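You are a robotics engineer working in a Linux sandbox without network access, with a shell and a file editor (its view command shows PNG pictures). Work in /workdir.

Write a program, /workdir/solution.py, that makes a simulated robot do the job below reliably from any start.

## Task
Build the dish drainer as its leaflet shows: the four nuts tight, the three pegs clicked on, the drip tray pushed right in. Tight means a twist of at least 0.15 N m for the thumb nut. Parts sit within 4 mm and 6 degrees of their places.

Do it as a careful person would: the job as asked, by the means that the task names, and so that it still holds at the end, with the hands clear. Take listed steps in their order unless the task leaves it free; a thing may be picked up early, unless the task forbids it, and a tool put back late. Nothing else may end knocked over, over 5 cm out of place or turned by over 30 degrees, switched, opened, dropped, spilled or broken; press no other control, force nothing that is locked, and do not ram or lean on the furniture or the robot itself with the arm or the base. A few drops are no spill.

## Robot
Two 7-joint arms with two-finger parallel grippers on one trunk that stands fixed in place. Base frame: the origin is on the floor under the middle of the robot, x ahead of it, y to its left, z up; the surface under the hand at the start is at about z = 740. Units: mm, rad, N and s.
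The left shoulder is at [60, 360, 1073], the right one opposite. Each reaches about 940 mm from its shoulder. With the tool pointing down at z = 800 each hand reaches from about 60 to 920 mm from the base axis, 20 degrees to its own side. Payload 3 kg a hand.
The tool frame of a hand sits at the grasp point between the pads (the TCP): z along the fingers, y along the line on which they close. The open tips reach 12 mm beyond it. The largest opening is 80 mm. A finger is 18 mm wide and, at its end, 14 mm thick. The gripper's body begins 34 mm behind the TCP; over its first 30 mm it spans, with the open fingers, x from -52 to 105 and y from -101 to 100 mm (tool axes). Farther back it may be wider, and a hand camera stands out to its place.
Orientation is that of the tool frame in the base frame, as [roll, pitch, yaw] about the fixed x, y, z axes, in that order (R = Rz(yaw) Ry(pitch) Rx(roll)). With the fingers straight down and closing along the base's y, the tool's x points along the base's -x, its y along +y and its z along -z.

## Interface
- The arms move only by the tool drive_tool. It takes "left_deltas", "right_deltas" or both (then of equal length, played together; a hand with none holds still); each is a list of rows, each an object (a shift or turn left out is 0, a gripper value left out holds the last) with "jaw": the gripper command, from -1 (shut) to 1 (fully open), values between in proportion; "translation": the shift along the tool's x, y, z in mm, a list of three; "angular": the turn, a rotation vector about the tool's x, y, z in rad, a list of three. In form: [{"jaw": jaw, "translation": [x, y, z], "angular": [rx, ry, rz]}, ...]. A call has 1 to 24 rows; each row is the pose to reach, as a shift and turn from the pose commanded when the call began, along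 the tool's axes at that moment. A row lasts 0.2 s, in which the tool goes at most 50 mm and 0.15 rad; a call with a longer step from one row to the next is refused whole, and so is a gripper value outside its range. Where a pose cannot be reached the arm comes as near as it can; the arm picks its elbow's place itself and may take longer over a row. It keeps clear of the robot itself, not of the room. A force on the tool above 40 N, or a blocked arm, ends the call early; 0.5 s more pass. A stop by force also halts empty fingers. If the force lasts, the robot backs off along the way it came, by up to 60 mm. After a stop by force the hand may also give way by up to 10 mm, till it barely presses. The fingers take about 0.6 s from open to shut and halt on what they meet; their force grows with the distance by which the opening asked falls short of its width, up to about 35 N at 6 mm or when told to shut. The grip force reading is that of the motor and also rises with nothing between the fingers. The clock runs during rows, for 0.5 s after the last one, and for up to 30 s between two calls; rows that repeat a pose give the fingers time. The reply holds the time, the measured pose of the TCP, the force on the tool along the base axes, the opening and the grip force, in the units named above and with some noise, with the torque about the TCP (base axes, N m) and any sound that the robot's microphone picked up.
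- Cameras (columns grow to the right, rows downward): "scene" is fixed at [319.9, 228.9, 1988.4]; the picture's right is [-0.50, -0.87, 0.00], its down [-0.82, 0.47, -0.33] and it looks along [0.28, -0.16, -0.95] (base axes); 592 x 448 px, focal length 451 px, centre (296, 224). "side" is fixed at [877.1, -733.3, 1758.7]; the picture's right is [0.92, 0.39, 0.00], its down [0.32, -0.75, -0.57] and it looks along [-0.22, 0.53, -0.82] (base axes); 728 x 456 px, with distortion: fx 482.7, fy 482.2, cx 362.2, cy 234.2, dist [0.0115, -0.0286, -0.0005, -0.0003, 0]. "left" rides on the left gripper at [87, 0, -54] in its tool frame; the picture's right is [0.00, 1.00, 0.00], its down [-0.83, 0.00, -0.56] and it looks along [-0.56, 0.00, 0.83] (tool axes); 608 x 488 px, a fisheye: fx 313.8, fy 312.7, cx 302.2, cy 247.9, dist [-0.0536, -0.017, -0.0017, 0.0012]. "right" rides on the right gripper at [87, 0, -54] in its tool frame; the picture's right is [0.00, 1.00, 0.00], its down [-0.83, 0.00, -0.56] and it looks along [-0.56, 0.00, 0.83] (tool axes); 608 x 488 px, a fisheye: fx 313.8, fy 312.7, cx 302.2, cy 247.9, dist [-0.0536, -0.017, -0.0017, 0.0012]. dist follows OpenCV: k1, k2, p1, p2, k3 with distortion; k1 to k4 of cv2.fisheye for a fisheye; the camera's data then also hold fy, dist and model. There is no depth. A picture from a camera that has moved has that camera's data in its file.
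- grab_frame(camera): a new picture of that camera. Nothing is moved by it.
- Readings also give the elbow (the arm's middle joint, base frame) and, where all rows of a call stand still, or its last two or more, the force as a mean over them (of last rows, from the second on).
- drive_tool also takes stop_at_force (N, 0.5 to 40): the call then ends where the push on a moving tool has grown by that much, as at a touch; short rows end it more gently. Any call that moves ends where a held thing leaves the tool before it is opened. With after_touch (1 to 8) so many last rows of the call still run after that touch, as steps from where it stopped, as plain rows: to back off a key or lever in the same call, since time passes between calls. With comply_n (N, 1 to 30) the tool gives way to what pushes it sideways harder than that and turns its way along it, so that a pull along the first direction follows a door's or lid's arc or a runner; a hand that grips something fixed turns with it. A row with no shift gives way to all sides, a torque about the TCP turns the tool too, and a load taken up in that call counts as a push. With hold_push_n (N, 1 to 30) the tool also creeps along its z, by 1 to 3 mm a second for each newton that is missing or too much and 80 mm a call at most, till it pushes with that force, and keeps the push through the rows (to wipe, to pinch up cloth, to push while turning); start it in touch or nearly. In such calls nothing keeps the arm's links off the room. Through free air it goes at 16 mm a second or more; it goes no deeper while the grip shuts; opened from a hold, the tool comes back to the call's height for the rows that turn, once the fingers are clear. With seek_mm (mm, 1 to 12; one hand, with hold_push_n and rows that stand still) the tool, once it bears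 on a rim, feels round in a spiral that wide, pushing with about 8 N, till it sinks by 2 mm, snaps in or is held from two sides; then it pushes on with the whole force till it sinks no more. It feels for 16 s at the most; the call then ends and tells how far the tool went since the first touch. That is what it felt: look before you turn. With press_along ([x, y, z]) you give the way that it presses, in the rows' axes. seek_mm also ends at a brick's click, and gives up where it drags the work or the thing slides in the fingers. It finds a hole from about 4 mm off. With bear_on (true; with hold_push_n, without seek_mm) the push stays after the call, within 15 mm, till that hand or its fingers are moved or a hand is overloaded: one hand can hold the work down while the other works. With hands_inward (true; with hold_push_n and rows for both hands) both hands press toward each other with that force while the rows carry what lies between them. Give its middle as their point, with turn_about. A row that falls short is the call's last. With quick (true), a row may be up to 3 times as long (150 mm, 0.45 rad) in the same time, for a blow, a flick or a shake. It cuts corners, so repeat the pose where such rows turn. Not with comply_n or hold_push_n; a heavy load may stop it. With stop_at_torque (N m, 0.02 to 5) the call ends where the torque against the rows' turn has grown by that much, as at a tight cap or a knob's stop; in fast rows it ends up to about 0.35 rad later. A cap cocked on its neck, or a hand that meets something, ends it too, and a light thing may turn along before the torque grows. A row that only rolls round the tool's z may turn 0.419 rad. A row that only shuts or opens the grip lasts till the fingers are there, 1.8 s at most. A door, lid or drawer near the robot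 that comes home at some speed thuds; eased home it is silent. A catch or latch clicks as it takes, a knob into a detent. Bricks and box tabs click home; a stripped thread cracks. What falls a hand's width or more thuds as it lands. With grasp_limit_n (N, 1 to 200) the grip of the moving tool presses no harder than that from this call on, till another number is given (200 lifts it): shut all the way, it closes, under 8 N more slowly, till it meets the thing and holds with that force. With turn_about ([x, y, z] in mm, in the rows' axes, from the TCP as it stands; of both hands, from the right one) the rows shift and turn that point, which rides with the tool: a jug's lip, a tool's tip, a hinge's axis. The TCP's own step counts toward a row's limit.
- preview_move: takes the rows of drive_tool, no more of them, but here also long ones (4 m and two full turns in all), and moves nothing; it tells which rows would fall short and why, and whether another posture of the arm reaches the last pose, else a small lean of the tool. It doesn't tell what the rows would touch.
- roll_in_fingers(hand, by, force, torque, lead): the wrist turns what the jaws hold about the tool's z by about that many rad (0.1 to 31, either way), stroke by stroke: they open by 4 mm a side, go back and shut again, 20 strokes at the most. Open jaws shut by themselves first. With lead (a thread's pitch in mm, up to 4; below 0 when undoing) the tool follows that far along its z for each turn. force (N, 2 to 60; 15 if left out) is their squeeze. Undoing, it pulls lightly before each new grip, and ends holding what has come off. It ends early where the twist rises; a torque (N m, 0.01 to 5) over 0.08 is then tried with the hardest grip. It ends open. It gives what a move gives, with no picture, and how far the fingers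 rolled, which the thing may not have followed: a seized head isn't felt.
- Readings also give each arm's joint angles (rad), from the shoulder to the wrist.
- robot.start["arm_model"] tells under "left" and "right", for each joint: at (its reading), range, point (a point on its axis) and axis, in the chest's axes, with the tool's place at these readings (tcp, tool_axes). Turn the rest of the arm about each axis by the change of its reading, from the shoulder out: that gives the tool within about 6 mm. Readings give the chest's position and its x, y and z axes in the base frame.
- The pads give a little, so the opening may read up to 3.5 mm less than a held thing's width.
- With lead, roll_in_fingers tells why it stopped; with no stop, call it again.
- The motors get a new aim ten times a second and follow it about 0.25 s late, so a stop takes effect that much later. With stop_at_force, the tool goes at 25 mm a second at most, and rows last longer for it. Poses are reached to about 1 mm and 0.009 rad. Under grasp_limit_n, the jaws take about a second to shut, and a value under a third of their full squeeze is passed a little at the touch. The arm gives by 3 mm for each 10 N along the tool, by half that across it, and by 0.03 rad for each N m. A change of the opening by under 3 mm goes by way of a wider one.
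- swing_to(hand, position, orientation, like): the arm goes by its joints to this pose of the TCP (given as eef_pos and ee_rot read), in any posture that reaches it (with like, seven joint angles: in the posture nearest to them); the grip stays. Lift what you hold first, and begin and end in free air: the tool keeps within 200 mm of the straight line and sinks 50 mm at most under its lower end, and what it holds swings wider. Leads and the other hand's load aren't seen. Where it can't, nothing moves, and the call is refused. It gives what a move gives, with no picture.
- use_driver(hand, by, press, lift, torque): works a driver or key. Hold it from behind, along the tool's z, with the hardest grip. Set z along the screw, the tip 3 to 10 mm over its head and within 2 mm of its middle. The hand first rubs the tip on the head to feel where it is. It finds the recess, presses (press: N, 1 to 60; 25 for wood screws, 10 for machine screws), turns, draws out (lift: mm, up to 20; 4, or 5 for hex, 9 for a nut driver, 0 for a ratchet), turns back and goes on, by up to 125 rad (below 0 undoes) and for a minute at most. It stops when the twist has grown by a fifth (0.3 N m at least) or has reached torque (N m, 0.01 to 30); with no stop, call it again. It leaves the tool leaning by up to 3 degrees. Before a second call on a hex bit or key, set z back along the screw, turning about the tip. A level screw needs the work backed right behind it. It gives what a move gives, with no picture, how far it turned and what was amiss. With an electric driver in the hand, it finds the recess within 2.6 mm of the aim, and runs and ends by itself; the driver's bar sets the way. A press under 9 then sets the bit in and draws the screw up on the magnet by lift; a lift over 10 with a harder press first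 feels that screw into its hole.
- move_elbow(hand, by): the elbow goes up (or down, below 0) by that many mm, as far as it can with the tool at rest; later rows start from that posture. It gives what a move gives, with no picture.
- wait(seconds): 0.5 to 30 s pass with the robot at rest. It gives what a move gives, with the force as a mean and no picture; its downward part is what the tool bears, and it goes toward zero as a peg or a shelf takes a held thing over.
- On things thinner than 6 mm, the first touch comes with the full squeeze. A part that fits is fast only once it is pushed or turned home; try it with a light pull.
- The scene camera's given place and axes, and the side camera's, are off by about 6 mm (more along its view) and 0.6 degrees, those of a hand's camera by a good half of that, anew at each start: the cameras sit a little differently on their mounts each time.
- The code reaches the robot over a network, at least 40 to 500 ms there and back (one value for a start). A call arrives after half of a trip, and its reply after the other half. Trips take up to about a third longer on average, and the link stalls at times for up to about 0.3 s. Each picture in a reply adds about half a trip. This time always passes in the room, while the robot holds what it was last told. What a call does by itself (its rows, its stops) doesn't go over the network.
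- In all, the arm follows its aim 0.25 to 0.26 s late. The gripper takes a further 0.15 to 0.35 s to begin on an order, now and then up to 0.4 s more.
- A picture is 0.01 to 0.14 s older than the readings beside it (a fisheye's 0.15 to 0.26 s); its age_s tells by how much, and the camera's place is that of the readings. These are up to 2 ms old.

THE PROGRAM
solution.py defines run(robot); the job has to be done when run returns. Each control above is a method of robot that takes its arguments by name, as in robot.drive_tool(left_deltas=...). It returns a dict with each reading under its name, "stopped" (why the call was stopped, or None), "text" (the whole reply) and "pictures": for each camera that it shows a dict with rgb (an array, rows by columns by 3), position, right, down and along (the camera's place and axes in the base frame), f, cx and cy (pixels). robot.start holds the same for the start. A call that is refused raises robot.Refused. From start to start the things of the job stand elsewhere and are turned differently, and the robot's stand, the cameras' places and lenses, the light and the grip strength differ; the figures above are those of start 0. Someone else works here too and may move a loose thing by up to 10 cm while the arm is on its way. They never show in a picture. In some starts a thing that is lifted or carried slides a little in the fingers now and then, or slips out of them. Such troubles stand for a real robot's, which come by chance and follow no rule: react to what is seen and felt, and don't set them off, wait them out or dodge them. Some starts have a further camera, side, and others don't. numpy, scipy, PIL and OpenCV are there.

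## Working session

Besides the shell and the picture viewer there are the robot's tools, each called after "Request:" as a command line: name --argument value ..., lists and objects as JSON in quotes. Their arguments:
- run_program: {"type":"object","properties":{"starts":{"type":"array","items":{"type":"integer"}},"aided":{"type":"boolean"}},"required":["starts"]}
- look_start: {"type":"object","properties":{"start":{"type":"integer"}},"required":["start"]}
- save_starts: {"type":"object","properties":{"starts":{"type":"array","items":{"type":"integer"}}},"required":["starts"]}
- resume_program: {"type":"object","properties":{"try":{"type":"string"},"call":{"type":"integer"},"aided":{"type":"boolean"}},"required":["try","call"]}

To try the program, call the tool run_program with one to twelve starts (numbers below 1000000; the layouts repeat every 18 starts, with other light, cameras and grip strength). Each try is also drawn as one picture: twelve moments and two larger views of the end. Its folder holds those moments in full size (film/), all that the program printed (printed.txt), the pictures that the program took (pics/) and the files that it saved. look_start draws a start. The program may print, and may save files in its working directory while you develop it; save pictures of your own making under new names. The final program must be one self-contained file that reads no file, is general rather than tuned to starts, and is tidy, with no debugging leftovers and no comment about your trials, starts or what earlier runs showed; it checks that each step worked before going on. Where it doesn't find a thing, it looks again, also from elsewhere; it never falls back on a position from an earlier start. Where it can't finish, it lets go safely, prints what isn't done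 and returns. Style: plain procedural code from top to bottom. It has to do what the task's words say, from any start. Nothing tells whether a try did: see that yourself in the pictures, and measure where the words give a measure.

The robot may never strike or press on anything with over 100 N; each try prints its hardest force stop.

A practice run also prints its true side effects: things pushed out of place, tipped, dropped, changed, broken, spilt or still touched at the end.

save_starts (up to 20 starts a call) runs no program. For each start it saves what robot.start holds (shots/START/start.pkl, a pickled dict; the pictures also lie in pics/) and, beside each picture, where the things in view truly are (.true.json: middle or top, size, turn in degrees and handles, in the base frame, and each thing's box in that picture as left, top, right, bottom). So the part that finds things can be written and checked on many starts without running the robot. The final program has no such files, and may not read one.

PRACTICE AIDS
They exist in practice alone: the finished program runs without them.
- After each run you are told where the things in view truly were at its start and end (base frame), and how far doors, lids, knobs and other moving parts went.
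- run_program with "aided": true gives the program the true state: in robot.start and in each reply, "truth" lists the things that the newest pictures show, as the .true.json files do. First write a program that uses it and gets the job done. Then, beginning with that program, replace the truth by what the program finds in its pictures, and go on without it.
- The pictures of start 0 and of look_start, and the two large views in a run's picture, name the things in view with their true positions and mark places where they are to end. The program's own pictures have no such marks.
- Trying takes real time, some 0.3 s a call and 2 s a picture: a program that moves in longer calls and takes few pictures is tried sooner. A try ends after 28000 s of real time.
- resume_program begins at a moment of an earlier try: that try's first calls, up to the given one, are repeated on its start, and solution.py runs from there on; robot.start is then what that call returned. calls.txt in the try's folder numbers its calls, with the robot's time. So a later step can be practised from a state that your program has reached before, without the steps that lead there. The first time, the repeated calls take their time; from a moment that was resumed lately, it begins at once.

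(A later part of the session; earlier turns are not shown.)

```bash
cd /workdir; cat src/e_find.py
```

```text
# ---------------------------------------------------------------- finding parts anywhere on the table

SLICES = {'frame': [FRAME_RIM], 'basket': [BASKET_RIM], 'tray': [12], 'cup': [15, 55, 95], 'peg': [12], 'nut': [10],
          'post': range(45, 146, 20), 'lying post': [11]}
DISTANCE = {'frame': 270, 'basket': 260, 'tray': 250, 'cup': 200, 'post': 190, 'peg': 160, 'nut': 140}
LOOKOUTS = [(400, 400, 0, -15), (680, 420, -60, -10), (580, 130, 75, -12), (380, 100, -10, 0)]  # x, y, yaw, pitch
FLOORS = {'frame': FRAME_RIM - 28.5, 'basket': BASKET_RIM - 28.5, 'tray': 4}  # where a dropped part may come to lie
SURE = 0.58  # the share of its outline by which a part counts as seen
VERY_SURE = 0.8  # the share that leaves no doubt


def blurred(image, mm):
    return cv2.GaussianBlur(np.asarray(image, np.float32), (0, 0), mm / CELL)


def area(*outlines):
    """A map of the convex hulls of these sets of points."""
    mask = np.zeros(MAP, np.uint8)
    for points in outlines:
        cells = np.round((points[:, :2] - GRID[0, 0]) / CELL).astype(np.int32)
        cv2.fillConvexPoly(mask, cv2.convexHull(cells[:, ::-1].copy()), 1)
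    return mask > 0


def distance_from(mask):
    return np.minimum(cv2.distanceTransform((~mask).astype(np.uint8), cv2.DIST_L2, 5), 1e4) * CELL


def footprints(things):
    return area(*[points_of([thing]) for thing in things])


def known():
    return [thing for thing in others(S['load']) if thing['kind'] != 'holder' and not thing.get('lost')]


def floors():
    """A map of the height of the floors of the frame, the basket and the tray; 0 elsewhere."""
    heights = np.zeros(MAP)
    for thing in known():
        if thing['kind'] in FLOORS:
            corners = apply(raised(thing['pose'], FLOORS[thing['kind']]), block(-122, 122, -80, 80, 0, 0))
            heights = np.maximum(heights, area(corners) * corners[:, 2].mean())
    return heights


def taken():
    """A map of the places where a part is known to be, but for those floors that are being searched."""
    small = [thing for thing in known() if thing['kind'] not in FLOORS]
    return footprints(known()) & (S['floors'] == 0) | footprints(small)


def from_above(pic, image, height, aside=0.0):
    """What an image shows at this height (and so far aside), as a map of the table, and how well it sees each cell."""
    out = GRID[::3, ::3] - eye(pic)[0][:2]
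    across = out[..., ::-1] * [1, -1] / (np.linalg.norm(out, axis=2, keepdims=True) + 1e-6)
    points = np.dstack([GRID[::3, ::3] + aside * across, np.full(out.shape[:2], height)])
    coarse = np.dstack([project(pic, points), np.sum((points - eye(pic)[0]) ** 2, 2)]).astype(np.float32)
    fine = cv2.warpAffine(coarse, np.eye(2, 3) * 3, MAP[::-1], borderMode=cv2.BORDER_REPLICATE)
    pixels, closeness = fine[..., :2], np.minimum(1e5 / fine[..., 2], 1.5)
    return sample(image, pixels), (sample(pic['free'], pixels) > 250) * closeness


def upright_edges(pic):
    """An image of the edges that point at the spot under the camera."""
    out = np.dstack(np.indices(pic['free'].shape)[::-1]) - project(pic, eye(pic)[0] - [0, 0, 100])
    out /= np.linalg.norm(out, axis=2, keepdims=True) + 1e-6
    down, right = np.gradient(cv2.GaussianBlur(pic['any'], (0, 0), 0.7), axis=(0, 1))
    across = np.linalg.norm(right * out[..., 1:] - down * out[..., :1], axis=2)
    along = np.linalg.norm(right * out[..., :1] + down * out[..., 1:], axis=2)
    return cv2.dilate(np.clip((across - 3 * along) / 0.025, 0, 1).astype(np.float32), np.ones((3, 3)))


def streaks(pic):
    """An image of the narrow things that are lighter than what is on both sides of them."""
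    light = cv2.morphologyEx(-pic['dark'], cv2.MORPH_OPEN, np.ones((4, 4), np.uint8))
    return np.minimum(cv2.morphologyEx(light, cv2.MORPH_TOPHAT, np.ones((17, 17), np.uint8)) / 0.15, 1)


def evidence(pic, kind):
    """A map of how much a picture speaks for such a part, and the weight of each cell."""
    heights = [np.maximum(S['table'] + BOARD / 2, S['floors'][::3, ::3]) + z for z in SLICES[kind]]
    if kind == 'post':
        image = upright_edges(pic)
        sides = [[from_above(pic, image, z, aside) for z in heights] for aside in (-7.2, 7.2)]
        shown, weight = np.moveaxis(sides, 2, 0)
        return ((shown * weight).sum(1) / (weight.sum(1) + 1e-6)).min(0) - 0.3, weight.mean((0, 1))
    image = pic['blue'] if kind == 'tray' else streaks(pic) if kind == 'lying post' else pic[COLOUR[kind][0]]
    shown, weight = np.moveaxis([from_above(pic, image, z) for z in heights], 1, 0)
    if kind == 'tray':
        shown = np.clip(shown - S['neutral'][pic['hand']], -0.02, 0.12)
    if kind in ('cup', 'peg'):
        shown = np.log(np.clip(shown, 0.02, 0.2) / 0.02)
    return shown.mean(0), weight.min(0)


def likeness(pics, kind):
    """For each cell of the map, how much it looks like the place of such a part, and at which yaw."""
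    shown, weight = np.moveaxis([evidence(pic, kind) for pic in pics], 1, 0)
    image = np.float32((shown * weight).sum(0) / (weight.sum(0) + (1 if kind == 'post' else 0.01)))
    if kind in ('post', 'cup'):
        return image if kind == 'post' else blurred(image, 25), np.zeros(image.shape)
    size = int(np.abs(cloud(kind)[:, :2]).max() / CELL * 1.2) + 16
    scores, yaws = [], np.arange(0, 360, 4 if SYMMETRY[kind] == 1 else 360)
    for yaw in yaws:
        shape = np.zeros((2 * size + 1,) * 2, np.uint8)
        for piece in SHAPES[kind]:
            if piece[:, 2].min() <= SLICES[kind][0] <= piece[:, 2].max():
                corners = (apply(turn(z=yaw), piece)[:, 1::-1] / CELL + size) * 16
                cv2.fillConvexPoly(shape, cv2.convexHull(corners.astype(np.int32)), 1, cv2.LINE_8, 4)
        kernel = blurred(shape, 2.5) - blurred(shape, 10)
        scores.append(cv2.filter2D(image, -1, kernel / np.abs(kernel).sum()))
    return np.max(scores, 0), yaws[np.argmax(scores, 0)]


def candidates(pics, kind, region):
    """The places that look like such a part and hold no known thing, the likeliest first.
    The region is a map of weights."""
    score, yaw = likeness(pics, kind)
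    feet = np.min([np.linalg.norm(GRID - shoulder(hand)[:2], axis=2) for hand in SIDE], 0) < ARM_FOOT + 70
    score = np.where((region > 0) & ~feet, score * region, -np.inf)
    while score.max() > -np.inf:
        score[distance_from(taken()) < 8] = -np.inf
        cell = np.unravel_index(score.argmax(), score.shape)
        yield shift(*GRID[cell], max(ground(GRID[cell]), S['floors'][cell])) @ turn(z=yaw[cell])
        score[np.linalg.norm(GRID - GRID[cell], axis=2) < (22 if kind in ('post', 'peg', 'nut') else 50)] = -np.inf


def guesses(pics, kind, region):
    """The candidates for a part; for a post that has been lost, in turn with those for one that has fallen over."""
    lying = candidates(pics, 'lying post', region) if kind == 'post' and loose('holder') else iter(())
    for guess in candidates(pics, kind, region):
        yield guess
        for T in islice(lying, 1):
            yield T @ FALLEN


def rests(kind, guess):
    """Ways in which a part may rest about where the guess has it, in groups, the likeliest first."""
    centre = apply(guess, MIDDLE[kind])
    upright = shift(*centre[:2], max(ground(centre), points_of([{'kind': kind, 'pose': guess}])[:, 2].min()))
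    yield [guess]
    yield [upright @ turn(z=yaw) for yaw in range(0, 360 // SYMMETRY[kind], 30)]
    half = MIDDLE[kind][2]
    for tilt, height in [(90, np.abs(cloud(kind)[:, 0]).max())] + [(30, 13), (180, half)] * (kind == 'nut'):
        yield [raised(upright, height) @ turn(z=yaw) @ turn(y=tilt) @ shift(z=-half)
               for yaw in range(0, 360, 30 if tilt < 180 else 360)]


def flat_pose_near(pics, kind, guess):
    """The pose of a flat part, on the table or a board and either way round."""
    poses = guess, on_table(guess), raised(on_table(guess), BOARD)
    poses = [fit(pics, kind, T, ON_TABLE, (12, 7, 4, 3)) for T in poses]
    for flips in ((0,), (0, 180)):
        poses = [fit(pics, kind, T @ turn(z=flip), ANY_WAY, (4, 3, 2), stiffness=2) for T in poses for flip in flips]
        poses = [max(poses, key=lambda T: agreement(pics, kind, T, 2))]
    return poses[0], agreement(pics, kind, poses[0])


def pose_near(pics, kind, guess, enough=0.85):
    """The pose near the guess that fits the pictures best, and the share of its outline that they show."""
    if SYMMETRY[kind] == 1:
        return flat_pose_near(pics, kind, guess)
    if kind == 'post' and lean(guess) > 60:
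        T, share = flat_pose_near(pics, 'lying post', min(guess @ spins(kind) @ inv(FALLEN), key=lean))
        return T @ FALLEN, share
    best = (0.0, guess)
    for group in rests(kind, guess):
        for T in group:
            T = fit(pics, kind, fit(pics, kind, T, (0, 1, 2), (12, 7)), ANY_WAY, (8, 5, 3, 2, 2))
            doubt = 0.14 * (lean(T) > 3.5) if kind == 'post' else 0.04 * (lean(T) > 45)
            best = max(best, (agreement(pics, kind, T) - doubt, T), key=lambda item: item[0])
        if best[0] > enough:
            break
    return grounded(pics, kind, best[1]), best[0]


def grounded(pics, kind, T):
    """Refines a pose by the knowledge that a part so near the table or a board rests on it."""
    upright = kind in ('nut', 'peg') and lean(T) < 6
    if upright:
        T = fit(pics, kind, shift(*spot(T)), (0, 1, 2))
    levels = S['table'] + np.array([BOARD] if kind == 'post' and lean(T) < 45 else [0, BOARD])
    for _ in range(2):
        rise = min(levels - apply(T, np.vstack(SHAPES[kind]))[:, 2].min(), key=abs)
        if abs(rise) < 6:
            T = fit(pics, kind, raised(T, rise), (0, 1) if upright else (0, 1, 3, 4, 5))
    return T


def stands_free(thing):
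    """Whether a part rests on the table, a board or a floor, and in no known thing's place."""
    height = points_of([thing])[:, 2].min() - max(S['table'], on_map('floors', middle(thing)))
    return -6 < height < BOARD + 6 and not taken()[area(middle(thing)[None])].any()


def showing(pics, point):
    """The nearest of the pictures that show a point."""
    near = sorted((pic for pic in pics if shows(pic, point)), key=lambda pic: np.linalg.norm(eye(pic)[0] - point))
    return [pic for pic in near[:5] if np.linalg.norm(eye(pic)[0] - point) < 520]


def proof(thing, seen_closely):
    """The share of its outline by which a part counts as found.  It is more for a post, which has no colour."""
    if thing['kind'] != 'post':
        return SURE
    return VERY_SURE if lean(thing['pose']) > 45 else 0.68 if seen_closely else 0.75


def search(kind, number, pics, region):
    """Finds so many more parts of a kind in a region, with a closer look where the pictures leave a doubt."""
    found, visited, doubts = [], [], []
    for _ in range(number + 4):
        if doubts:
            visited.append(doubts[0])
            pics += views(apply(doubts[0], MIDDLE[kind]), 260, pitches=(0, 12))
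        doubts = []
        for guess in guesses(pics, kind, region):
            thing = {'kind': kind, 'pose': guess}
            near = unhidden(showing(pics, middle(thing)), thing)
            rays = np.array([unit(eye(pic)[0] - middle(thing)) for pic in near]).reshape(-1, 3)
            seen_closely = any(apart(guess, T)[0] < 30 for T in visited)
            if (rays @ rays.T).min(initial=1) < (0.97 if seen_closely else 0.88):
                thing['pose'], share = pose_near(near, kind, guess, 0.7)
                if share > (VERY_SURE if doubts else proof(thing, seen_closely)) and stands_free(thing):
                    S['things'].append(thing)
                    found.append(thing)
                    if len(found) == number:
                        return found
                    continue
            if not seen_closely:
                doubts.append(guess)
            if len(doubts) == 6:
                break
    raise Trouble('a %s is nowhere to be seen' % kind)


def look_round():
    """Pictures of the whole table, from both hands."""
    pics = []
    for hand, side in SIDE.items():
        for x, y, yaw, pitch in LOOKOUTS:
            T = pointing(side * yaw, pitch)
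            travel(hand, placed(T, [x, side * y, 1080] - apply(T, CAMERA)), 80)
            pics.append(picture(hand))
    return pics


def calibrate(pics):
    """Finds the frame, and from it how the hand cameras really sit on their mounts."""
    thick = [k for k, piece in enumerate(SHAPES['frame']) if len(piece) > 16 or piece[:, 2].min() > FRAME_RIM - 3]
    T = next(candidates(pics, 'frame', np.ones(MAP, bool)))
    T = fit(showing(pics, spot(T)), 'frame', T, ON_TABLE, (12, 8), thick)
    for hand in ('left', 'right'):
        pics += views(apply(T, [20, 0, 40]), DISTANCE['frame'], pitches=(25, 0, -25), hand=hand)
    near = [pic for pic in pics if shows(pic, apply(T, MIDDLE['frame']))]
    T = fit(near, 'frame', T, LEVEL, (12, 8, 6), thick, tuple(SIDE))
    T = fit(near, 'frame', T, LEVEL, (4, 3, 2, 2), None, tuple(SIDE))
    for hand in SIDE:
        if sum(agreement([pic], 'frame', T) > 0.8 for pic in near if pic['hand'] == hand) < 3:
            raise Trouble('the frame is not seen well enough')
    S.update(calibrated=True, table=T[2, 3], frame={'kind': 'frame', 'pose': T})
    S['things'].append(S['frame'])


def map_table(pics):
    """Maps the boards on which the parts are laid out, the table between them, and the free room over it."""
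    for hand in SIDE:
        hues = [pic['blue'][pic['free'] > 0] for pic in pics if pic['hand'] == hand]
        S['neutral'][hand] = np.median(np.concatenate(hues))
    masks = [np.float32(pic['blue'] < S['neutral'][pic['hand']] - 0.22) for pic in pics]
    shown, weight = np.moveaxis([from_above(pic, mask, S['table'] + BOARD) for pic, mask in zip(pics, masks)], 1, 0)
    tan = np.uint8((shown * weight).sum(0) > 0.45 * weight.sum(0))
    count, labels = cv2.connectedComponents(cv2.morphologyEx(tan, cv2.MORPH_OPEN, np.ones((7, 7), np.uint8)))
    boards = []
    for centre, size, yaw in (cv2.minAreaRect(np.float32(GRID[labels == k])) for k in range(1, count)):
        if min(size) > 200:
            kind = 'narrow board' if min(size) < 310 else 'wide board'
            T = shift(*centre, S['table']) @ turn(z=yaw + 90 * (size[0] > size[1]))
            boards.append(apply(fit(pics, kind, T, ON_TABLE, (16, 12, 8, 5, 3)), SHAPES[kind][0])[:, :2])
    table = area(np.vstack(boards + [points_of([S['frame']])[:, :2]] * (len(boards) < 2)))
    room = (distance_from(table) < 45) | footprints([S['frame']]) | (np.abs(GRID) < PARKED[:2] + 110).all(2)
    S['off_boards'] = distance_from(area(*boards)) - distance_from(~area(*boards))
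    S['off_table'] = distance_from(table) - distance_from(~table)
    S['off_room'] = distance_from(np.maximum.accumulate(room[::-1])[::-1])


def whole_table():
    return np.interp(S['off_table'], [0, 200], [1, 0.5], right=0)


def survey():
    """Finds every part, keeping high up until the tall ones are known."""
    S.update(things=[], lowest=S['table'] + 210, calibrated=False, mount={hand: np.zeros(6) for hand in SIDE},
             neutral={}, off_boards=np.full(MAP, 99.0), off_room=np.zeros(MAP), floors=np.zeros(MAP))
    start = S['robot'].start
    S['camera'] = {hand: inv(tool(hand, start)) @ camera_pose(start['pictures'][hand]) for hand in SIDE}
    pics = look_round()
    calibrate(pics)
    map_table(pics)
    for kind in ('basket', 'tray', 'cup', 'post', 'peg', 'nut'):
        search(kind, NUMBER[kind], pics, whole_table())
    note_holders()
    S['lowest'] = S['table']


def note_holders():
    """Notes the square holders in which the posts stand.  They are turned like the rows that they form."""
    feet = np.array([complex(*spot(post['pose'])[:2]) for post in loose('post')])
    spans = feet[:, None] - feet
    rows = np.sum(spans[np.abs(spans) < 1.25 * np.abs(spans[spans != 0]).min()] ** 4)
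    square = turn(z=np.angle(rows, deg=True) / 4)
    S['things'] += [{'kind': 'holder', 'pose': placed(square, spot(post['pose']))} for post in loose('post')]


def squared(pics, T):
    """A post that stands in its holder is turned like that, which its own outline tells less well, and marks its place."""
    for holder in loose('holder'):
        if lean(T) < 3 and apart(T, holder['pose'])[0] < 6 and abs(wrap(heading(T) - heading(holder['pose']), 90)) < 16:
            T = fit(pics, 'post', T @ turn(z=wrap(heading(holder['pose']) - heading(T), 90)), (0, 1, 3, 4))
            holder['pose'] = placed(holder['pose'], spot(T))
    return T


def on_table(T):
    """The pose of a flat part, without the small errors that lift or tilt it."""
    return shift(*spot(T)[:2], S['table']) @ turn(z=heading(T))


def loose(*kinds):
    return [thing for thing in S['things'] if thing['kind'] in kinds and 'seat' not in thing]


def mounted(*kinds):
    return [thing for thing in S['things'] if 'seat' in thing and (thing['kind'] in kinds or not kinds)]


def fallen_posts():
    return [post for post in loose('post') if lean(post['pose']) > 45]


def nearest_to(thing, *kinds):
    """The loose parts of these kinds, by their distance from a thing."""
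    return sorted(loose(*kinds), key=lambda other: np.linalg.norm(middle(other) - middle(thing)))


def find_again(thing):
    """Searches for a part that is not where it was: first round that place, then all over the table."""
    last = middle(thing)
    thing['lost'] = True
    S.update(lowest=S['table'] + 235, floors=floors() * (thing['kind'] not in FLOORS))
    try:
        pics = views(np.append(last[:2], S['table'] + 20), 300, pitches=(0, 0, 0))
        try:
            found = search(thing['kind'], 1, pics, np.linalg.norm(GRID - last[:2], axis=2) < 220)
        except Trouble:
            found = search(thing['kind'], 1, pics + look_round(), whole_table())
        thing['pose'] = found[0]['pose']
        thing['lost'] = False
        S['things'] = others(*found)
    finally:
        S.update(lowest=S['table'], floors=np.zeros(MAP))


def locate(thing):
    """Looks closely at a part from two sides, or from more if in doubt, and notes its pose.  Gives the pictures."""
    kind = thing['kind']
    for _ in range(3):
        if thing.get('lost'):
            find_again(thing)
        pics = unhidden(views(middle(thing), DISTANCE[kind], thing), thing)
        T, share = pose_near(pics, kind, thing['pose'])
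        if 0.4 < share < VERY_SURE:
            pics = unhidden(views(middle(thing), DISTANCE[kind], thing, earlier=pics), thing)
            T, share = pose_near(pics, kind, thing['pose'])
        if share > SURE:
            thing['pose'] = squared(pics, T) if kind == 'post' else T
            return pics
        thing['lost'] = True
    raise Trouble('the %s is not seen well enough' % kind)


def follow_drainer(pics):
    """Corrects the pose of the frame and of all that is on it.  Tells whether the pictures show it there."""
    top = (mounted('basket') or [S['frame']])[0]
    pics = unhidden(pics, top)
    T = fit(pics, top['kind'], top['pose'], ON_TABLE, (5, 3, 2, 2), stiffness=0.5)
    if agreement(pics, top['kind'], T, least=400) < SURE:
        return False
    change = T @ inv(top['pose'])
    for thing in [S['frame']] + mounted():
        thing['pose'] = change @ thing['pose']
    return True


def locate_drainer():
    """Looks at the frame with all that is on it, and searches for it if it has been moved."""
    frame = S['frame']
    for _ in range(3):
        pics = views(apply(frame['pose'], [20, 0, 110 if mounted('basket') else 40]), DISTANCE['frame'], frame)
        seen, before = follow_drainer(pics), frame['pose']
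        for thing in [frame] + mounted():
            thing['lost'] = not seen
        if seen:
            return pics
        if S['load']:
            break
        find_again(frame)
        frame['pose'] = on_table(frame['pose'])
        for thing in mounted():
            thing.update(pose=frame['pose'] @ inv(before) @ thing['pose'], lost=False)
    raise Trouble('the frame is not seen well enough')
```

```bash
cd /workdir; cat src/z_dev.py; cat tools/dev.py; cat tools/hook_slip.py; ls /tmp/*.py | head -50; cat tools/sub.py; ls runs/034_start2008 | head; ls runs/034_start2008 | wc -l
```

```text
import pickle, time, sys, traceback
np.set_printoptions(suppress=True, linewidth=200, precision=2)
L, R = 'left', 'right'
ORIGIN = {'drainer frame': (-28.5, 0, -36), 'drainer drip tray': (0, 16, -12), 'upper basket': (0, 8.5, -26.3), 'drainer cutlery cup': (0, 0, -50),
          'square post': (0, 0, -83.5), 'thumb nut': (0, 0, -9.4), 'glass peg': (0, 0, -31)}
KIND = {'drainer frame': 'frame', 'drainer drip tray': 'tray', 'upper basket': 'basket', 'drainer cutlery cup': 'cup', 'square post': 'post', 'thumb nut': 'nut', 'glass peg': 'peg'}
def truth(name, T=None):
    out = []
    for t in T or S['robot'].start['truth']:
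        if name in t['name'] and t['name'] in ORIGIN:
            P = shift(*t['centre']) @ turn(z=t['yaw']) @ shift(*ORIGIN[t['name']]); P[2, 3] = t['foot_top_z'][0]; out.append(P)
    return out
def pp(T): return '%s y%.1f t%s' % (spot(T).round(1), heading(T), np.degrees(np.arcsin(np.clip(T[:2, 2], -1, 1))).round(1))
def now(): return '%6.1f #%d' % (S['reading']['time_s'], S.get('calls', 0))
import builtins
def log(*a):
    if 'fake' in sys.argv[0] or '/tmp/' in sys.argv[0]: return builtins.print(now(), '  ' * S.get('depth', 0), *a)
    with open('dev.log', 'a') as f: builtins.print(now(), '  ' * S.get('depth', 0), *a, file=f)
def print(*a, **k):
    builtins.print(*a, **k)
    if 'file' not in k and 'reading' in S: log('PRINT', *a)
def true_near(thing):
    c = middle(thing); T = [t for t in S.get('truth', []) if KIND.get(t['name']) == thing['kind']]
    if not T: return ''
    t = min(T, key=lambda t: np.linalg.norm(t['centre'] - c)); o = -np.array(ORIGIN[t['name']])
    return 'ERR %s y%.0f tilt %s' % ((apply(thing['pose'], o) - t['centre']).round(1), wrap(heading(thing['pose']) - t['yaw'], 360 / SYMMETRY[thing['kind']]), t['tilt'])
def wrapped(name, before=None, after=None, nest=False):
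    f = globals()[name]
    def g(*a, **k):
        if before: before(*a, **k)
        S['depth'] = S.get('depth', 0) + nest
        try: r = f(*a, **k)
        finally: S['depth'] = S.get('depth', 0) - nest
        if after: after(r, *a, **k)
        return r
    globals()[name] = g
def _called(r, name, **k):
    t = S['reading']['text']; h = S['hand']
    rd = S['reading']; rows = k.get(h + '_deltas', [])
    with open('calls.log', 'a') as f:
        print(now(), sys._getframe(3).f_code.co_name, '<'.join(fr.name for fr in traceback.extract_stack()[-5:-13:-1] if fr.name not in ('g', 'follow', 'drive', 'persist', 'build', 'run')), name, h[0], len(rows), rows and np.round(rows[-1].get('translation', 0), 1), {a: b for a, b in k.items() if 'deltas' not in a},
              'STOP ' + r[:90] if r else '', spot(tool(h)), 'F', force(h), 'M', rd[h + '_moment'], 'w', opening(h), 'q', np.round(rd[h + '_joint angles'], 2), 'e', np.round(rd[h + '_elbow']), file=f)
    extra = [l for l in t.split('\n') if l and not l.startswith(('stops so far', 'stopped', 'left_', 'right_', 'chest', 'time', 'truth', 'the right tool went', 'the left tool went', 'left joints', 'right joints'))]
    if (r and not any(w in r for w in ('force on the tool changed', 'torque grew'))) or extra: log('!', name, (r or '')[:230], extra, spot(tool(h)), force(h))
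def _count(*a, **k): S['calls'] = S.get('calls', 0) + 1
wrapped('call', _count, _called)
def picture(hand):
    _count(); r = S['robot'].grab_frame(camera=hand); S['truth'] = r.get('truth', [])
    pic = prepared(hand, r['pictures'][hand], opening(hand))
    with open('shot_%04d.pkl' % S['calls'], 'wb') as f:
        pickle.dump({'pic': {k: v for k, v in r['pictures'][hand].items() if k != 'rgb'}, 'png': cv2.imencode('.png', pic['rgb'])[1], 'hand': hand, 'truth': S['truth'],
                     'read': {k: v for k, v in S['reading'].items() if k not in ('pictures', 'truth')},
                     'S': {k: S.get(k) for k in ('camera', 'mount', 'things', 'load', 'frame', 'table', 'calibrated', 'neutral', 'hand')}}, f)
    return pic
def checkpoint(step, *a):
    log('==', step.__name__, *a); S['step'] = step.__name__, a, len(mounted('peg'))
    with open('state_%04d.pkl' % S.get('calls', 0), 'wb') as f:
        pickle.dump({k: v for k, v in S.items() if k not in ('robot', 'reading', 'clouds', 'truth')}, f)
wrapped('persist', checkpoint)
wrapped('calibrate', None, lambda r, pics: log('calibrated', pp(S['frame']['pose']), {h: (m * [1, 1, 1, 1e3, 1e3, 1e3]).round(1) for h, m in S['mount'].items()}))
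wrapped('search', None, lambda r, kind, *a: log('found', kind, [pp(t['pose']) for t in r]))
wrapped('choose_site', None, lambda r: log('site', pp(r[0]), [t['kind'] for t in r[1]]))
wrapped('locate', None, lambda r, t: log('located', t['kind'], pp(t['pose']), '%.2f' % agreement(r, t['kind'], t['pose']), true_near(t)))
wrapped('find_again', lambda t: log('FIND AGAIN', t['kind']))
wrapped('locate_drainer', lambda: log('LOCATE DRAINER'))
wrapped('set_aside', lambda t: log('set aside', t['kind']), nest=True)
wrapped('recover', lambda: log('RECOVER'), nest=True)
def _closed(r, t, way):
    G = way['style']['grip']; log('closed', way['hand'], t['kind'], 'cost %.1f' % way['cost'], 'pitch %.0f' % (180 - lean(G)), 'w', opening(way['hand']), 'path', way['path'])
wrapped('close_on', None, _closed)
def _regard0(*a, **k): S['g0'] = S['load']['grip']
wrapped('regard', _regard0, lambda r, *a, **k: log('regard', spot(inv(S['load']['grip']) @ S['g0']).round(1), 'r%s' % np.degrees(rotvec(inv(S['load']['grip']) @ S['g0'])).round(1), '%.2f' % agreement(r, S['load']['kind'], S['load']['pose']), true_near(S['load'])))
def _follow0(pics): S['f0'] = S['frame']['pose']
wrapped('follow_drainer', _follow0, lambda r, pics: log('drainer', pp(inv(S['f0']) @ S['frame']['pose']) if r else 'NOT SEEN', len(pics)))
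wrapped('lower', None, lambda r, goal, *a: log('lowered', pp(inv(goal) @ S['load']['pose']), force(S['hand']), bool(S['reading']['stopped'])))
wrapped('click_on', None, lambda r, goal: log('clicked', r, pp(inv(goal) @ S['load']['pose']), force(S['hand'])))
wrapped('push_tray', None, lambda r: log('pushed', r, S['hand'], pp(inv(S['frame']['pose']) @ mounted('tray')[0]['pose'])))
wrapped('seen_on_seat', None, lambda r, t: log('on seat', t['kind'], 'NOT SEEN' if r is None else pp(r), true_near(t)))
def _rolled(r, hand, angle, down=0, regrip=False, **k):
    j = S['reading'][hand + '_joint angles'][6]
    if not regrip: S['turned'] = S.get('turned', 0) + abs(j - S['j0'])
    if r: log('roll stopped', '%.1f' % S['turned'], spot(tool(hand)), force(hand), S['reading'][hand + '_moment'])
wrapped('roll', lambda hand, *a, **k: S.update(j0=S['reading'][hand + '_joint angles'][6]), _rolled)
wrapped('make_tight', None, lambda r, hand: log('tight', r, 'turned %.1f' % S.pop('turned', 0), 'twist %.2f' % twist(hand), spot(tool(hand)), force(hand)))
def _call_text(name, **k):
    try: return _call(name, **k)
    except Trouble:
        log('TEXT', repr(S['reading']['text'])[:900]); raise
_call, call = call, _call_text
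_build0 = build
def build():
    try: _build0()
    except Exception:
        log(traceback.format_exc()); raise
import sys,pickle,types,time,glob,os
sys.path.insert(0,'/workdir'); sys.path.insert(0,'/workdir/tools')
from solution import *
import solution
from builtins import print
from snaps import load
from mont import mont
START0=pickle.load(open('/workdir/shots/0/start.pkl','rb'))
S.update(tried=[],mount={L:np.zeros(6),R:np.zeros(6)},calibrated=True,clouds={},table=740.0,things=[],load=None,hand=R,robot=types.SimpleNamespace(start=START0),reading=START0)
def pics_of(run,*names):
    D=load(run); out=[]
    for k,d in D.items():
        if not names or any(n in k for n in names):
            if 'mount' in d: S['mount']=dict(d['mount'])
            h=d['pic']['hand']; S['camera']={h:inv(tool(h,d['read']))@camera_pose(d['pic'])}; p=prepared(h,d['pic'],d['read'][h+'_gripper_width']); p['name']=k; out.append(p)
    return out
REL={}
def shot(run,n,state=True):
    """picture number n (call number) of a run; restores the state of that moment"""
    d=pickle.load(open(f'/workdir/runs/{run}/shot_{n:04d}.pkl','rb'))
    if state: S.update(d['S']); S['reading']=d['read']; S['truth']=d['truth']
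    if 'camera' not in d['S']: S['camera']={d['hand']:inv(tool(d['hand'],d['read']))@camera_pose(d['pic'])}
    p=prepared(d['hand'],dict(d['pic'],rgb=cv2.imdecode(d['png'],1)),d['read'][d['hand']+'_gripper_width']); p['name']=f'{run} {n}'; p['truth']=d['truth']
    return p
def shots(run,a=0,b=9999): return [n for n in sorted(int(f[-8:-4]) for f in glob.glob(f'/workdir/runs/{run}/shot_*.pkl')) if a<=n<=b]
def restore(run,n):
    k=max(int(f[-8:-4]) for f in glob.glob(f'/workdir/runs/{run}/state_*.pkl') if int(f[-8:-4])<=n)
    S.update(pickle.load(open(f'/workdir/runs/{run}/state_{k:04d}.pkl','rb')))
def draw(pic,items,size=None,zoom=2,reach=2.5):
    im=cv2.resize((255*(pic['rgb']/255.)**0.75).astype(np.uint8),None,fx=zoom,fy=zoom,interpolation=cv2.INTER_CUBIC); allp=[]
    for kind,T in items:
        if kind=='holder': continue
        m=matches(pic,kind,T,reach)
        for px,o,f in zip(m['pixel'],m['offset'],m['found']):
            c=(0,255,0) if f and abs(o)<1.3 else (255,0,0)
            x,y=np.round((px+.5)*zoom-.5).astype(int); im[max(y,0):y+1+(zoom>2),max(x,0):x+1+(zoom>2)]=c
        allp.append(m['pixel'])
    if size:
        P=np.vstack(allp+[np.zeros((0,2))]); c=(P.min(0)+P.max(0))/2*zoom if len(P) else np.array([300,240])*zoom
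        x=int(np.clip(c[0]-size/2,0,im.shape[1]-size)); y=int(np.clip(c[1]-size/2,0,im.shape[0]-size)); im=im[y:y+size,x:x+size]
    return np.ascontiguousarray(im[::-1,::-1])
STARTS=(0,1,2,4,5,7,9,10,11,13,15,16)
def true_of(run):
    T=pickle.load(open(run+'/truth.pkl','rb'))
    return [{'kind':KIND[n],'pose':P} for n in KIND for P in truth(n,T)]
def calibrated(s,*names):
    S['calibrated']=True
    run=f'runs/020_start{s}'; pics=pics_of(run,*names); S['mount']=dict(pickle.load(open('tools/mounts.pkl','rb'))[s][0])
    return pics,true_of(run)


_drive = drive
def drive(hand, poses, width=None, **options):
    load = S['load']
    if 'rng' not in S:
        S['rng'] = np.random.default_rng(int(1000 * abs(S['robot'].start['left_eef_pos'][0] + S['robot'].start['right_eef_pos'][1])))
        k = S['rng'].permutation(4)[:2]
        S['drops'] = DROPS(k)
    key = load and (load['kind'], len(mounted(load['kind'])))
    if key in S['drops'] and 'travel' in [f.name for f in traceback.extract_stack()[-3:]] and 'hover' in [f.name for f in traceback.extract_stack()]:
        S['drops'].remove(key)
        far = np.array([np.linalg.norm((spot(T) - spot(poses[0]))[:2]) for T in poses])
        n = int(np.searchsorted(np.maximum.accumulate(far), S['rng'].uniform(0, 0.7) ** 1.3 * far.max()))
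        n = min(n, len(poses) - 3)
        start = aim(hand)
        rows = [{'translation': spot(inv(start) @ T).tolist(), 'angular': rotvec(inv(start) @ T).tolist()} for T in poses[:n + 3]]
        for row in rows[n:]: row['jaw'] = min(1.0, (opening(hand) + 30) / 40 - 1)
        call('drive_tool', **{hand + '_deltas': rows}); S['aim'][hand] = tool(hand)
        log('TEST DROP', key, pp(load['pose']))
        grip(hand, 0)
        log('TEST: still something in the fingers')
        raise Trouble('TEST')
    return _drive(hand, poses, width, **options)
def DROPS(k):
    return [('post', k[0]), ('post', k[1]), ('nut', 0), ('peg', 0)] + [('basket', 0)] * int(k[0] % 2)
wrapped('rake', lambda t: log('rake?'), lambda r, t: log('raked', r, pp(t['pose'])), nest=True)
def _found(r, t):
    log('again', t['kind'], pp(t['pose']), true_near(t))
wrapped('find_again', None, _found)
def build():
    try:
        persist(survey); persist(place_frame); persist(fit_tray)
        for kind in ('cup', 'post', 'basket'):
            for _ in range(NUMBER[kind]):
                persist(fit_part, kind)
        persist(fit_nut); persist(fit_peg); persist(park)
    except Exception:
        log(traceback.format_exc()); raise
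/tmp/a.py
/tmp/e.py
/tmp/e1.py
/tmp/e2.py
/tmp/e3.py
/tmp/e4.py
/tmp/e5.py
/tmp/f.py
/tmp/ff.py
/tmp/final.py
/tmp/g.py
/tmp/h.py
/tmp/hk.py
/tmp/hk2.py
/tmp/m.py
/tmp/m0.py
/tmp/mr.py
/tmp/q.py
/tmp/rake_edit.py
/tmp/t.py
/tmp/t1.py
/tmp/t10.py
/tmp/t11.py
/tmp/t12.py
/tmp/t13.py
/tmp/t2.py
/tmp/t20.py
/tmp/t21.py
/tmp/t22.py
/tmp/t23.py
/tmp/t24.py
/tmp/t25.py
/tmp/t3.py
/tmp/t4.py
/tmp/t5.py
/tmp/t6.py
/tmp/t7.py
/tmp/t8.py
/tmp/t9.py
/tmp/v1.py
def sub(p,*pairs):
    s=open(p).read()
    for a,b in pairs:
        assert s.count(a)==1,(p,s.count(a),a)
        s=s.replace(a,b)
    open(p,'w').write(s)
calls.log
calls.txt
dev.log
film.png
printed.txt
shot_0004.pkl
shot_0006.pkl
shot_0009.pkl
shot_0011.pkl
shot_0017.pkl
189
```

```bash
cd /workdir; cp -r src src_v6; cat src/[a-y]_*.py > solution.py; cat /tmp/t24.py; python3 /tmp/t24.py 2>&1 | tail -40; for r in 034_start2008 033_start1003 034_start2003; do echo == $r; sed -n '/== place_frame/,/== fit_tray/p' runs/$r/dev.log | cut -c1-260; done
```

```text
import glob,re,pickle,os
rows=[]
for d in sorted(glob.glob('/workdir/runs/03[0-4]_*')):
    if not os.path.exists(d+'/calls.log'): continue
    L=open(d+'/calls.log').read().split('\n'); D=open(d+'/dev.log').read()
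    out=[d[-13:]]; F=0
    for kind in ('frame','basket'):
        m=re.search(r'#(\d+)  closed (\w+) %s .*? w ([\d.]+).*\n(?:.*\n)*?.*#(\d+)  regard .*? r\[(.*?)\]'%kind,D)
        if not m: continue
        n=int(m.group(1)); h=m.group(2)
        r=pickle.load(open(d+'/shot_%04d.pkl'%int(m.group(4)),'rb'))['read']
        ws=[re.search(r' w ([\d.]+)',l).group(1) for l in L if l and n<=int(re.search(r'#(\d+)',l).group(1))<=n+6]
        F=F or r[h+'_finger_force']
        out+=[kind,h[0],'F',r[h+'_finger_force'],'tilt',m.group(5).split()[0],'M',r[h+'_moment'][:2],'w',' '.join(ws[:5]),'|']
    rows.append((F,out))
for F,o in sorted(rows): print(*o)
034_start2003 frame r F 21.1 tilt 23.8 M [0.6, 0.17] w 3.7 12.9 13.0 13.0 13.3 | basket l F 20.6 tilt 1.3 M [-0.1, 0.43] w 3.1 3.2 4.0 4.0 4.1 |
033_start1003 frame r F 23.0 tilt -24.5 M [-0.68, -0.11] w 3.9 13.0 13.1 13.0 13.4 | basket l F 22.7 tilt 0.8 M [-0.21, 0.37] w 3.0 2.9 2.9 2.9 2.9 |
033_start1006 frame r F 23.0 tilt -23.8 M [0.66, 0.15] w 3.9 12.5 13.0 13.1 13.1 | basket l F 21.9 tilt 0.7 M [-0.12, 0.4] w 3.0 3.4 3.4 3.4 3.4 |
034_start2006 frame r F 23.0 tilt -24.5 M [-0.66, 0.03] w 3.9 12.9 13.2 13.2 13.9 |
s/030_start55 frame r F 23.2 tilt -21.8 M [-0.67, 0.11] w 3.8 12.2 12.0 12.2 12.2 | basket l F 22.8 tilt 0.7 M [-0.13, 0.35] w 2.8 3.1 3.1 3.1 3.1 |
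034_start2004 frame r F 24.0 tilt -21.1 M [-0.62, -0.36] w 4.1 11.6 11.7 11.6 11.9 |
033_start1011 frame r F 24.1 tilt 18.2 M [0.6, 0.28] w 3.7 10.1 10.4 10.4 10.7 |
034_start2001 frame r F 24.1 tilt 18.5 M [0.61, 0.28] w 3.6 10.1 10.8 10.8 11.1 |
034_start2008 frame l F 24.3 tilt -21.1 M [0.63, 0.02] w 4.1 11.6 25.8 25.8 23.9 |
033_start1005 frame r F 25.8 tilt 15.6 M [-0.64, 0.24] w 4.2 9.5 9.6 9.6 9.7 | basket l F 26.0 tilt 0. M [-0.14, 0.43] w 3.1 3.0 3.0 3.0 3.0 |
033_start1000 frame l F 26.1 tilt -15.8 M [0.69, 0.0] w 3.7 9.6 9.7 9.7 10.2 | basket l F 26.2 tilt 0.3 M [-0.15, 0.39] w 2.8 2.8 2.8 2.8 2.8 |
034_start2007 frame l F 26.7 tilt 20.1 M [0.71, 0.01] w 3.9 11.2 11.5 11.6 4.2 |
034_start2000 frame r F 30.2 tilt -14.6 M [-0.68, -0.26] w 4.0 9.0 9.3 9.2 9.3 |
034_start2011 frame r F 31.4 tilt -14.2 M [-0.79, -0.15] w 4.0 8.6 9.0 9.0 9.1 | basket l F 31.3 tilt -0.2 M [-0.18, 0.35] w 2.9 2.9 2.9 2.9 2.9 |
s/032_start59 basket l F 31.4 tilt -0.1 M [-0.09, 0.39] w 3.1 3.1 3.1 3.1 3.1 |
s/031_start59 frame r F 32.3 tilt 8.8 M [0.71, 0.22] w 4.0 6.9 7.2 7.2 7.4 |
s/031_start57 frame r F 32.8 tilt 7.8 M [0.66, 0.3] w 3.9 6.1 6.9 7.1 7.1 | basket l F 33.1 tilt -0. M [-0.17, 0.4] w 2.9 2.9 2.9 2.9 2.9 |
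s/031_start64 frame l F 33.4 tilt -7.6 M [0.71, 0.02] w 3.7 6.5 6.9 6.9 7.6 | basket l F 33.3 tilt -0.2 M [-0.12, 0.4] w 2.7 2.7 2.7 2.7 2.7 |
s/030_start41 frame r F 33.7 tilt 6. M [0.69, 0.2] w 3.7 6.2 6.2 6.5 4.4 | basket l F 34.3 tilt -0.1 M [-0.08, 0.47] w 3.2 3.2 3.2 3.2 3.2 |
s/030_start51 frame r F 33.8 tilt 6.7 M [-0.71, 0.21] w 3.9 6.0 7.0 6.9 4.2 | basket l F 33.7 tilt -0.1 M [-0.09, 0.43] w 3.0 3.0 3.0 3.0 3.0 |
s/030_start54 frame r F 34.4 tilt -10.6 M [-0.73, -0.08] w 3.7 7.6 8.0 7.9 7.9 |
033_start1001 frame r F 35.0 tilt -9.3 M [-0.78, 0.1] w 3.5 7.0 7.4 7.8 4.2 | basket l F 34.8 tilt -0.1 M [-0.1, 0.41] w 2.8 2.8 2.8 2.8 2.8 |
034_start2002 frame r F 35.1 tilt 5.1 M [0.6, -0.34] w 4.0 5.8 5.8 6.2 6.2 |
034_start2005 frame l F 35.2 tilt 8.6 M [0.77, -0.06] w 3.8 7.1 7.2 7.2 4.3 | basket l F 35.0 tilt -0.1 M [-0.1, 0.42] w 2.7 2.7 33.0 0.0 80.4 |
033_start1008 frame r F 36.0 tilt -7.8 M [-0.8, -0.05] w 3.7 6.6 6.9 6.8 6.8 | basket l F 36.3 tilt -0. M [-0.1, 0.4] w 3.2 3.2 3.2 3.2 3.2 |
s/030_start56 frame r F 37.2 tilt -7.4 M [-0.76, -0.29] w 3.9 6.5 6.5 6.5 7.0 |
s/030_start44 frame r F 37.3 tilt -5.8 M [-0.83, 0.03] w 3.6 5.9 6.6 6.6 6.6 | basket l F 38.0 tilt -0.1 M [-0.12, 0.37] w 3.0 3.0 3.0 3.0 3.0 |
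033_start1002 frame r F 38.2 tilt 0.1 M [0.68, -0.31] w 3.7 4.2 4.3 4.4 4.2 | basket l F 38.2 tilt -0.1 M [-0.11, 0.42] w 2.8 2.8 2.8 2.8 2.8 |
033_start1009 frame r F 38.2 tilt -5.7 M [-0.74, 0.14] w 3.8 5.8 6.5 6.3 4.1 | basket l F 38.0 tilt -0.2 M [-0.18, 0.4] w 2.9 2.9 2.9 2.9 2.9 |
033_start1004 frame r F 39.6 tilt -1.3 M [0.76, -0.01] w 3.5 3.4 3.5 3.7 3.7 | basket l F 39.7 tilt -0.1 M [-0.19, 0.4] w 2.7 2.7 2.7 2.7 2.7 |
034_start2010 frame r F 39.6 tilt -0.9 M [0.69, -0.3] w 3.8 3.9 3.8 3.8 3.9 |
033_start1010 frame r F 40.4 tilt -1.8 M [-0.74, -0.27] w 3.6 4.9 4.8 5.0 3.9 | basket l F 41.0 tilt -0.3 M [-0.16, 0.43] w 2.6 2.6 2.6 2.6 2.6 |
033_start1007 frame r F 42.8 tilt 0.6 M [-0.84, -0.19] w 3.4 3.8 4.0 4.0 4.3 | basket l F 43.1 tilt -0.3 M [-0.12, 0.41] w 2.7 2.7 2.7 2.7 2.7 |
s/031_start60 frame r F 44.9 tilt 1.3 M [-0.72, -0.41] w 3.8 3.7 3.4 3.4 3.4 | basket l F 45.6 tilt -0. M [-0.09, 0.4] w 3.1 3.1 3.1 3.1 3.1 |
034_start2009 frame r F 45.5 tilt 1.2 M [-0.77, 0.11] w 3.4 3.4 3.6 3.4 3.4 | basket l F 44.9 tilt -0.2 M [-0.11, 0.39] w 2.7 2.7 33.1 0.0 80.0 |
== 034_start2008
 151.7 #59  == place_frame
 151.7 #59  site [570.   56.  740.2] y-90.0 t[0. 0.] ['peg', 'nut']
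 151.7 #59  set aside peg
 195.7 #66    located peg [ 447.  -109.2  754.1] y70.1 t[ 0.8 81.9] 0.99 ERR [ 0.4 -0.5 -0.2] y0 tilt 97
 195.7 #66  set aside nut
 210.3 #73    located nut [415.6 -83.9 740.2] y0.0 t[0. 0.] 0.87 ERR [ 0.6 -0.9  0.6] y-3 tilt 0
 225.6 #80    closed left nut cost 1.5 pitch 0 w 25.3 path 3
 228.7 #82    regard [ 0.1 -0.4  0.1] r[0.1 0.  0. ] 1.00 ERR [ 0.1 -0.4  0.5] y-3 tilt 0
 245.5 #90    lowered [-0.2 -0.2 -0.2] y0.1 t[-0.1  0.3] [-0.4 -0.5 -0.4] True
 249.7 #92  set aside peg
 261.0 #97    located peg [ 446.8 -108.8  753.6] y-10.6 t[ 1.1 82.4] 0.99 ERR [ 0.4 -0.1 -0.5] y-6 tilt 97
 278.4 #101    closed left peg cost 6.9 pitch 90 w 20.7 path 14
 281.5 #103    regard [-0.1 -0.4 -0.1] r[ 0.  -0.1 -0.1] 0.87 ERR [ 0.6 -0.8 -0.3] y-7 tilt 98
 293.8 #107    lowered [-0.2 -0.6 -0.2] y-0.1 t[0.2 0.1] [ 0.4 -0.9  0.5] True
 313.0 #116  located frame [707.7  54.7 740.2] y1.9 t[-0.  0.] 0.97 ERR [ 0.2 -0.3  0.2] y-0 tilt 0
 326.8 #121  closed left frame cost 0.3 pitch 12 w 4.1 path 0
 332.7 #123  regard [-0.5 -2.3  2. ] r[-21.1   0.1   0. ] 0.96 ERR [ 0.3 -0.6  0.6] y-0 tilt 21
 349.1 #127  PRINT Setback: the left hand did not get to its place.
 349.1 #127  RECOVER
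 355.4 #129  PRINT Setback: the left hand did not get to its place.
 355.4 #129  RECOVER
 362.4 #132  PRINT Setback: the left hand did not get to its place.
 362.4 #132  RECOVER
 363.7 #133    ! drive_tool stopped in row 2 (left hand): the force on the tool passed its limit at 40 N (the readings are from after the stop); the commanded pose is now the measured one [] [714.7 138.5 914.7] [ 0.2 -0.2 -8.1]
 369.6 #136  site [570.   56.  740.2] y-90.0 t[0. 0.] []
 408.4 #141  FIND AGAIN frame
 430.3 #150  found frame ['[700.2 230.8 744.3] y1.6 t[ 1.4 -0.5]']
 430.3 #150  again frame [700.2 230.8 744.3] y1.6 t[ 1.4 -0.5] ERR [ 0.5 -0.7  0.5] y-0 tilt 1
 452.2 #159  located frame [700.3 230.6 744.4] y1.6 t[ 1.4 -0.3] 0.98 ERR [ 0.7 -0.8  0.7] y-0 tilt 1
 465.5 #164  closed left frame cost 0.4 pitch 12 w 3.6 path 0
 471.4 #166  regard [0.  0.9 3. ] r[23.6 -1.4 -0.4] 0.94 ERR [ 0.5 -0.1  0.4] y-0 tilt 24
 505.7 #176  located frame [571.1  49.9 740.1] y-90.3 t[ 0. -0.] 0.98 ERR [ 0.  -0.6  0.1] y-0 tilt 0
 505.7 #176  == fit_tray
== 033_start1003
 127.4 #49  == place_frame
 127.4 #49  site [545.   56.  739.8] y-90.0 t[0. 0.] ['peg']
 127.4 #49  set aside peg
 176.2 #60    located peg [ 467.8 -112.   739.8] y0.0 t[0. 0.] 0.98 
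 197.8 #68    closed right peg cost 0.2 pitch 0 w 12.4 path 4
 200.7 #70    regard [-0.1  0.3 -0.2] r[-0.5 -0.1 -0. ] 1.00 
 210.1 #73    lowered [-0.2  0.2  0.2] y-0.0 t[0.  0.1] [ 0.4 -0.1 -0.4] True
 227.4 #81  located frame [588.4  90.6 739.8] y7.0 t[-0.   0.1] 0.97 
 249.4 #91  closed right frame cost 0.2 pitch 12 w 3.9 path 0
 255.2 #93  regard [ 0.1 -1.4  2.2] r[-24.5   0.    0. ] 0.92 
 287.7 #103  located frame [546.   56.2 740.2] y-89.9 t[0.  0.1] 0.98 
 287.7 #103  == fit_tray
== 034_start2003
 126.8 #54  == place_frame
 126.8 #54  site [570.  -42.  740.5] y-90.0 t[0. 0.] ['nut']
 126.8 #54  set aside nut
 141.3 #59    located nut [ 357.  -126.8  740.5] y0.0 t[0. 0.] 0.98 ERR [-0.   0.2  0.9] y-5 tilt 0
 158.5 #67    closed right nut cost 1.4 pitch 0 w 25.3 path 1
 161.3 #69    regard [ 0.1 -0.2  0.1] r[0. 0. 0.] 0.96 ERR [-0.7  0.2  0.4] y-5 tilt 0
 172.3 #73    lowered [ 0.2  0.4 -0.4] y-0.0 t[ 0.  -0.1] [-0.9  0.6 -0.4] True
 194.0 #81  located frame [703.  -53.2 740.7] y19.0 t[-0.1  0. ] 0.97 ERR [-0.   0.   0.7] y-0 tilt 0
 212.2 #90  closed right frame cost 0.3 pitch 12 w 3.7 path 0
 217.8 #92  regard [-0.2  1.2  2.4] r[23.8  0.   0. ] 0.95 ERR [0.2 0.4 0.4] y0 tilt 24
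 253.3 #105  located frame [568.8 -42.3 740.4] y-90.2 t[-0.  -0.1] 0.98 ERR [-0.3  0.2  0.4] y-0 tilt 0
 253.3 #105  == fit_tray
```

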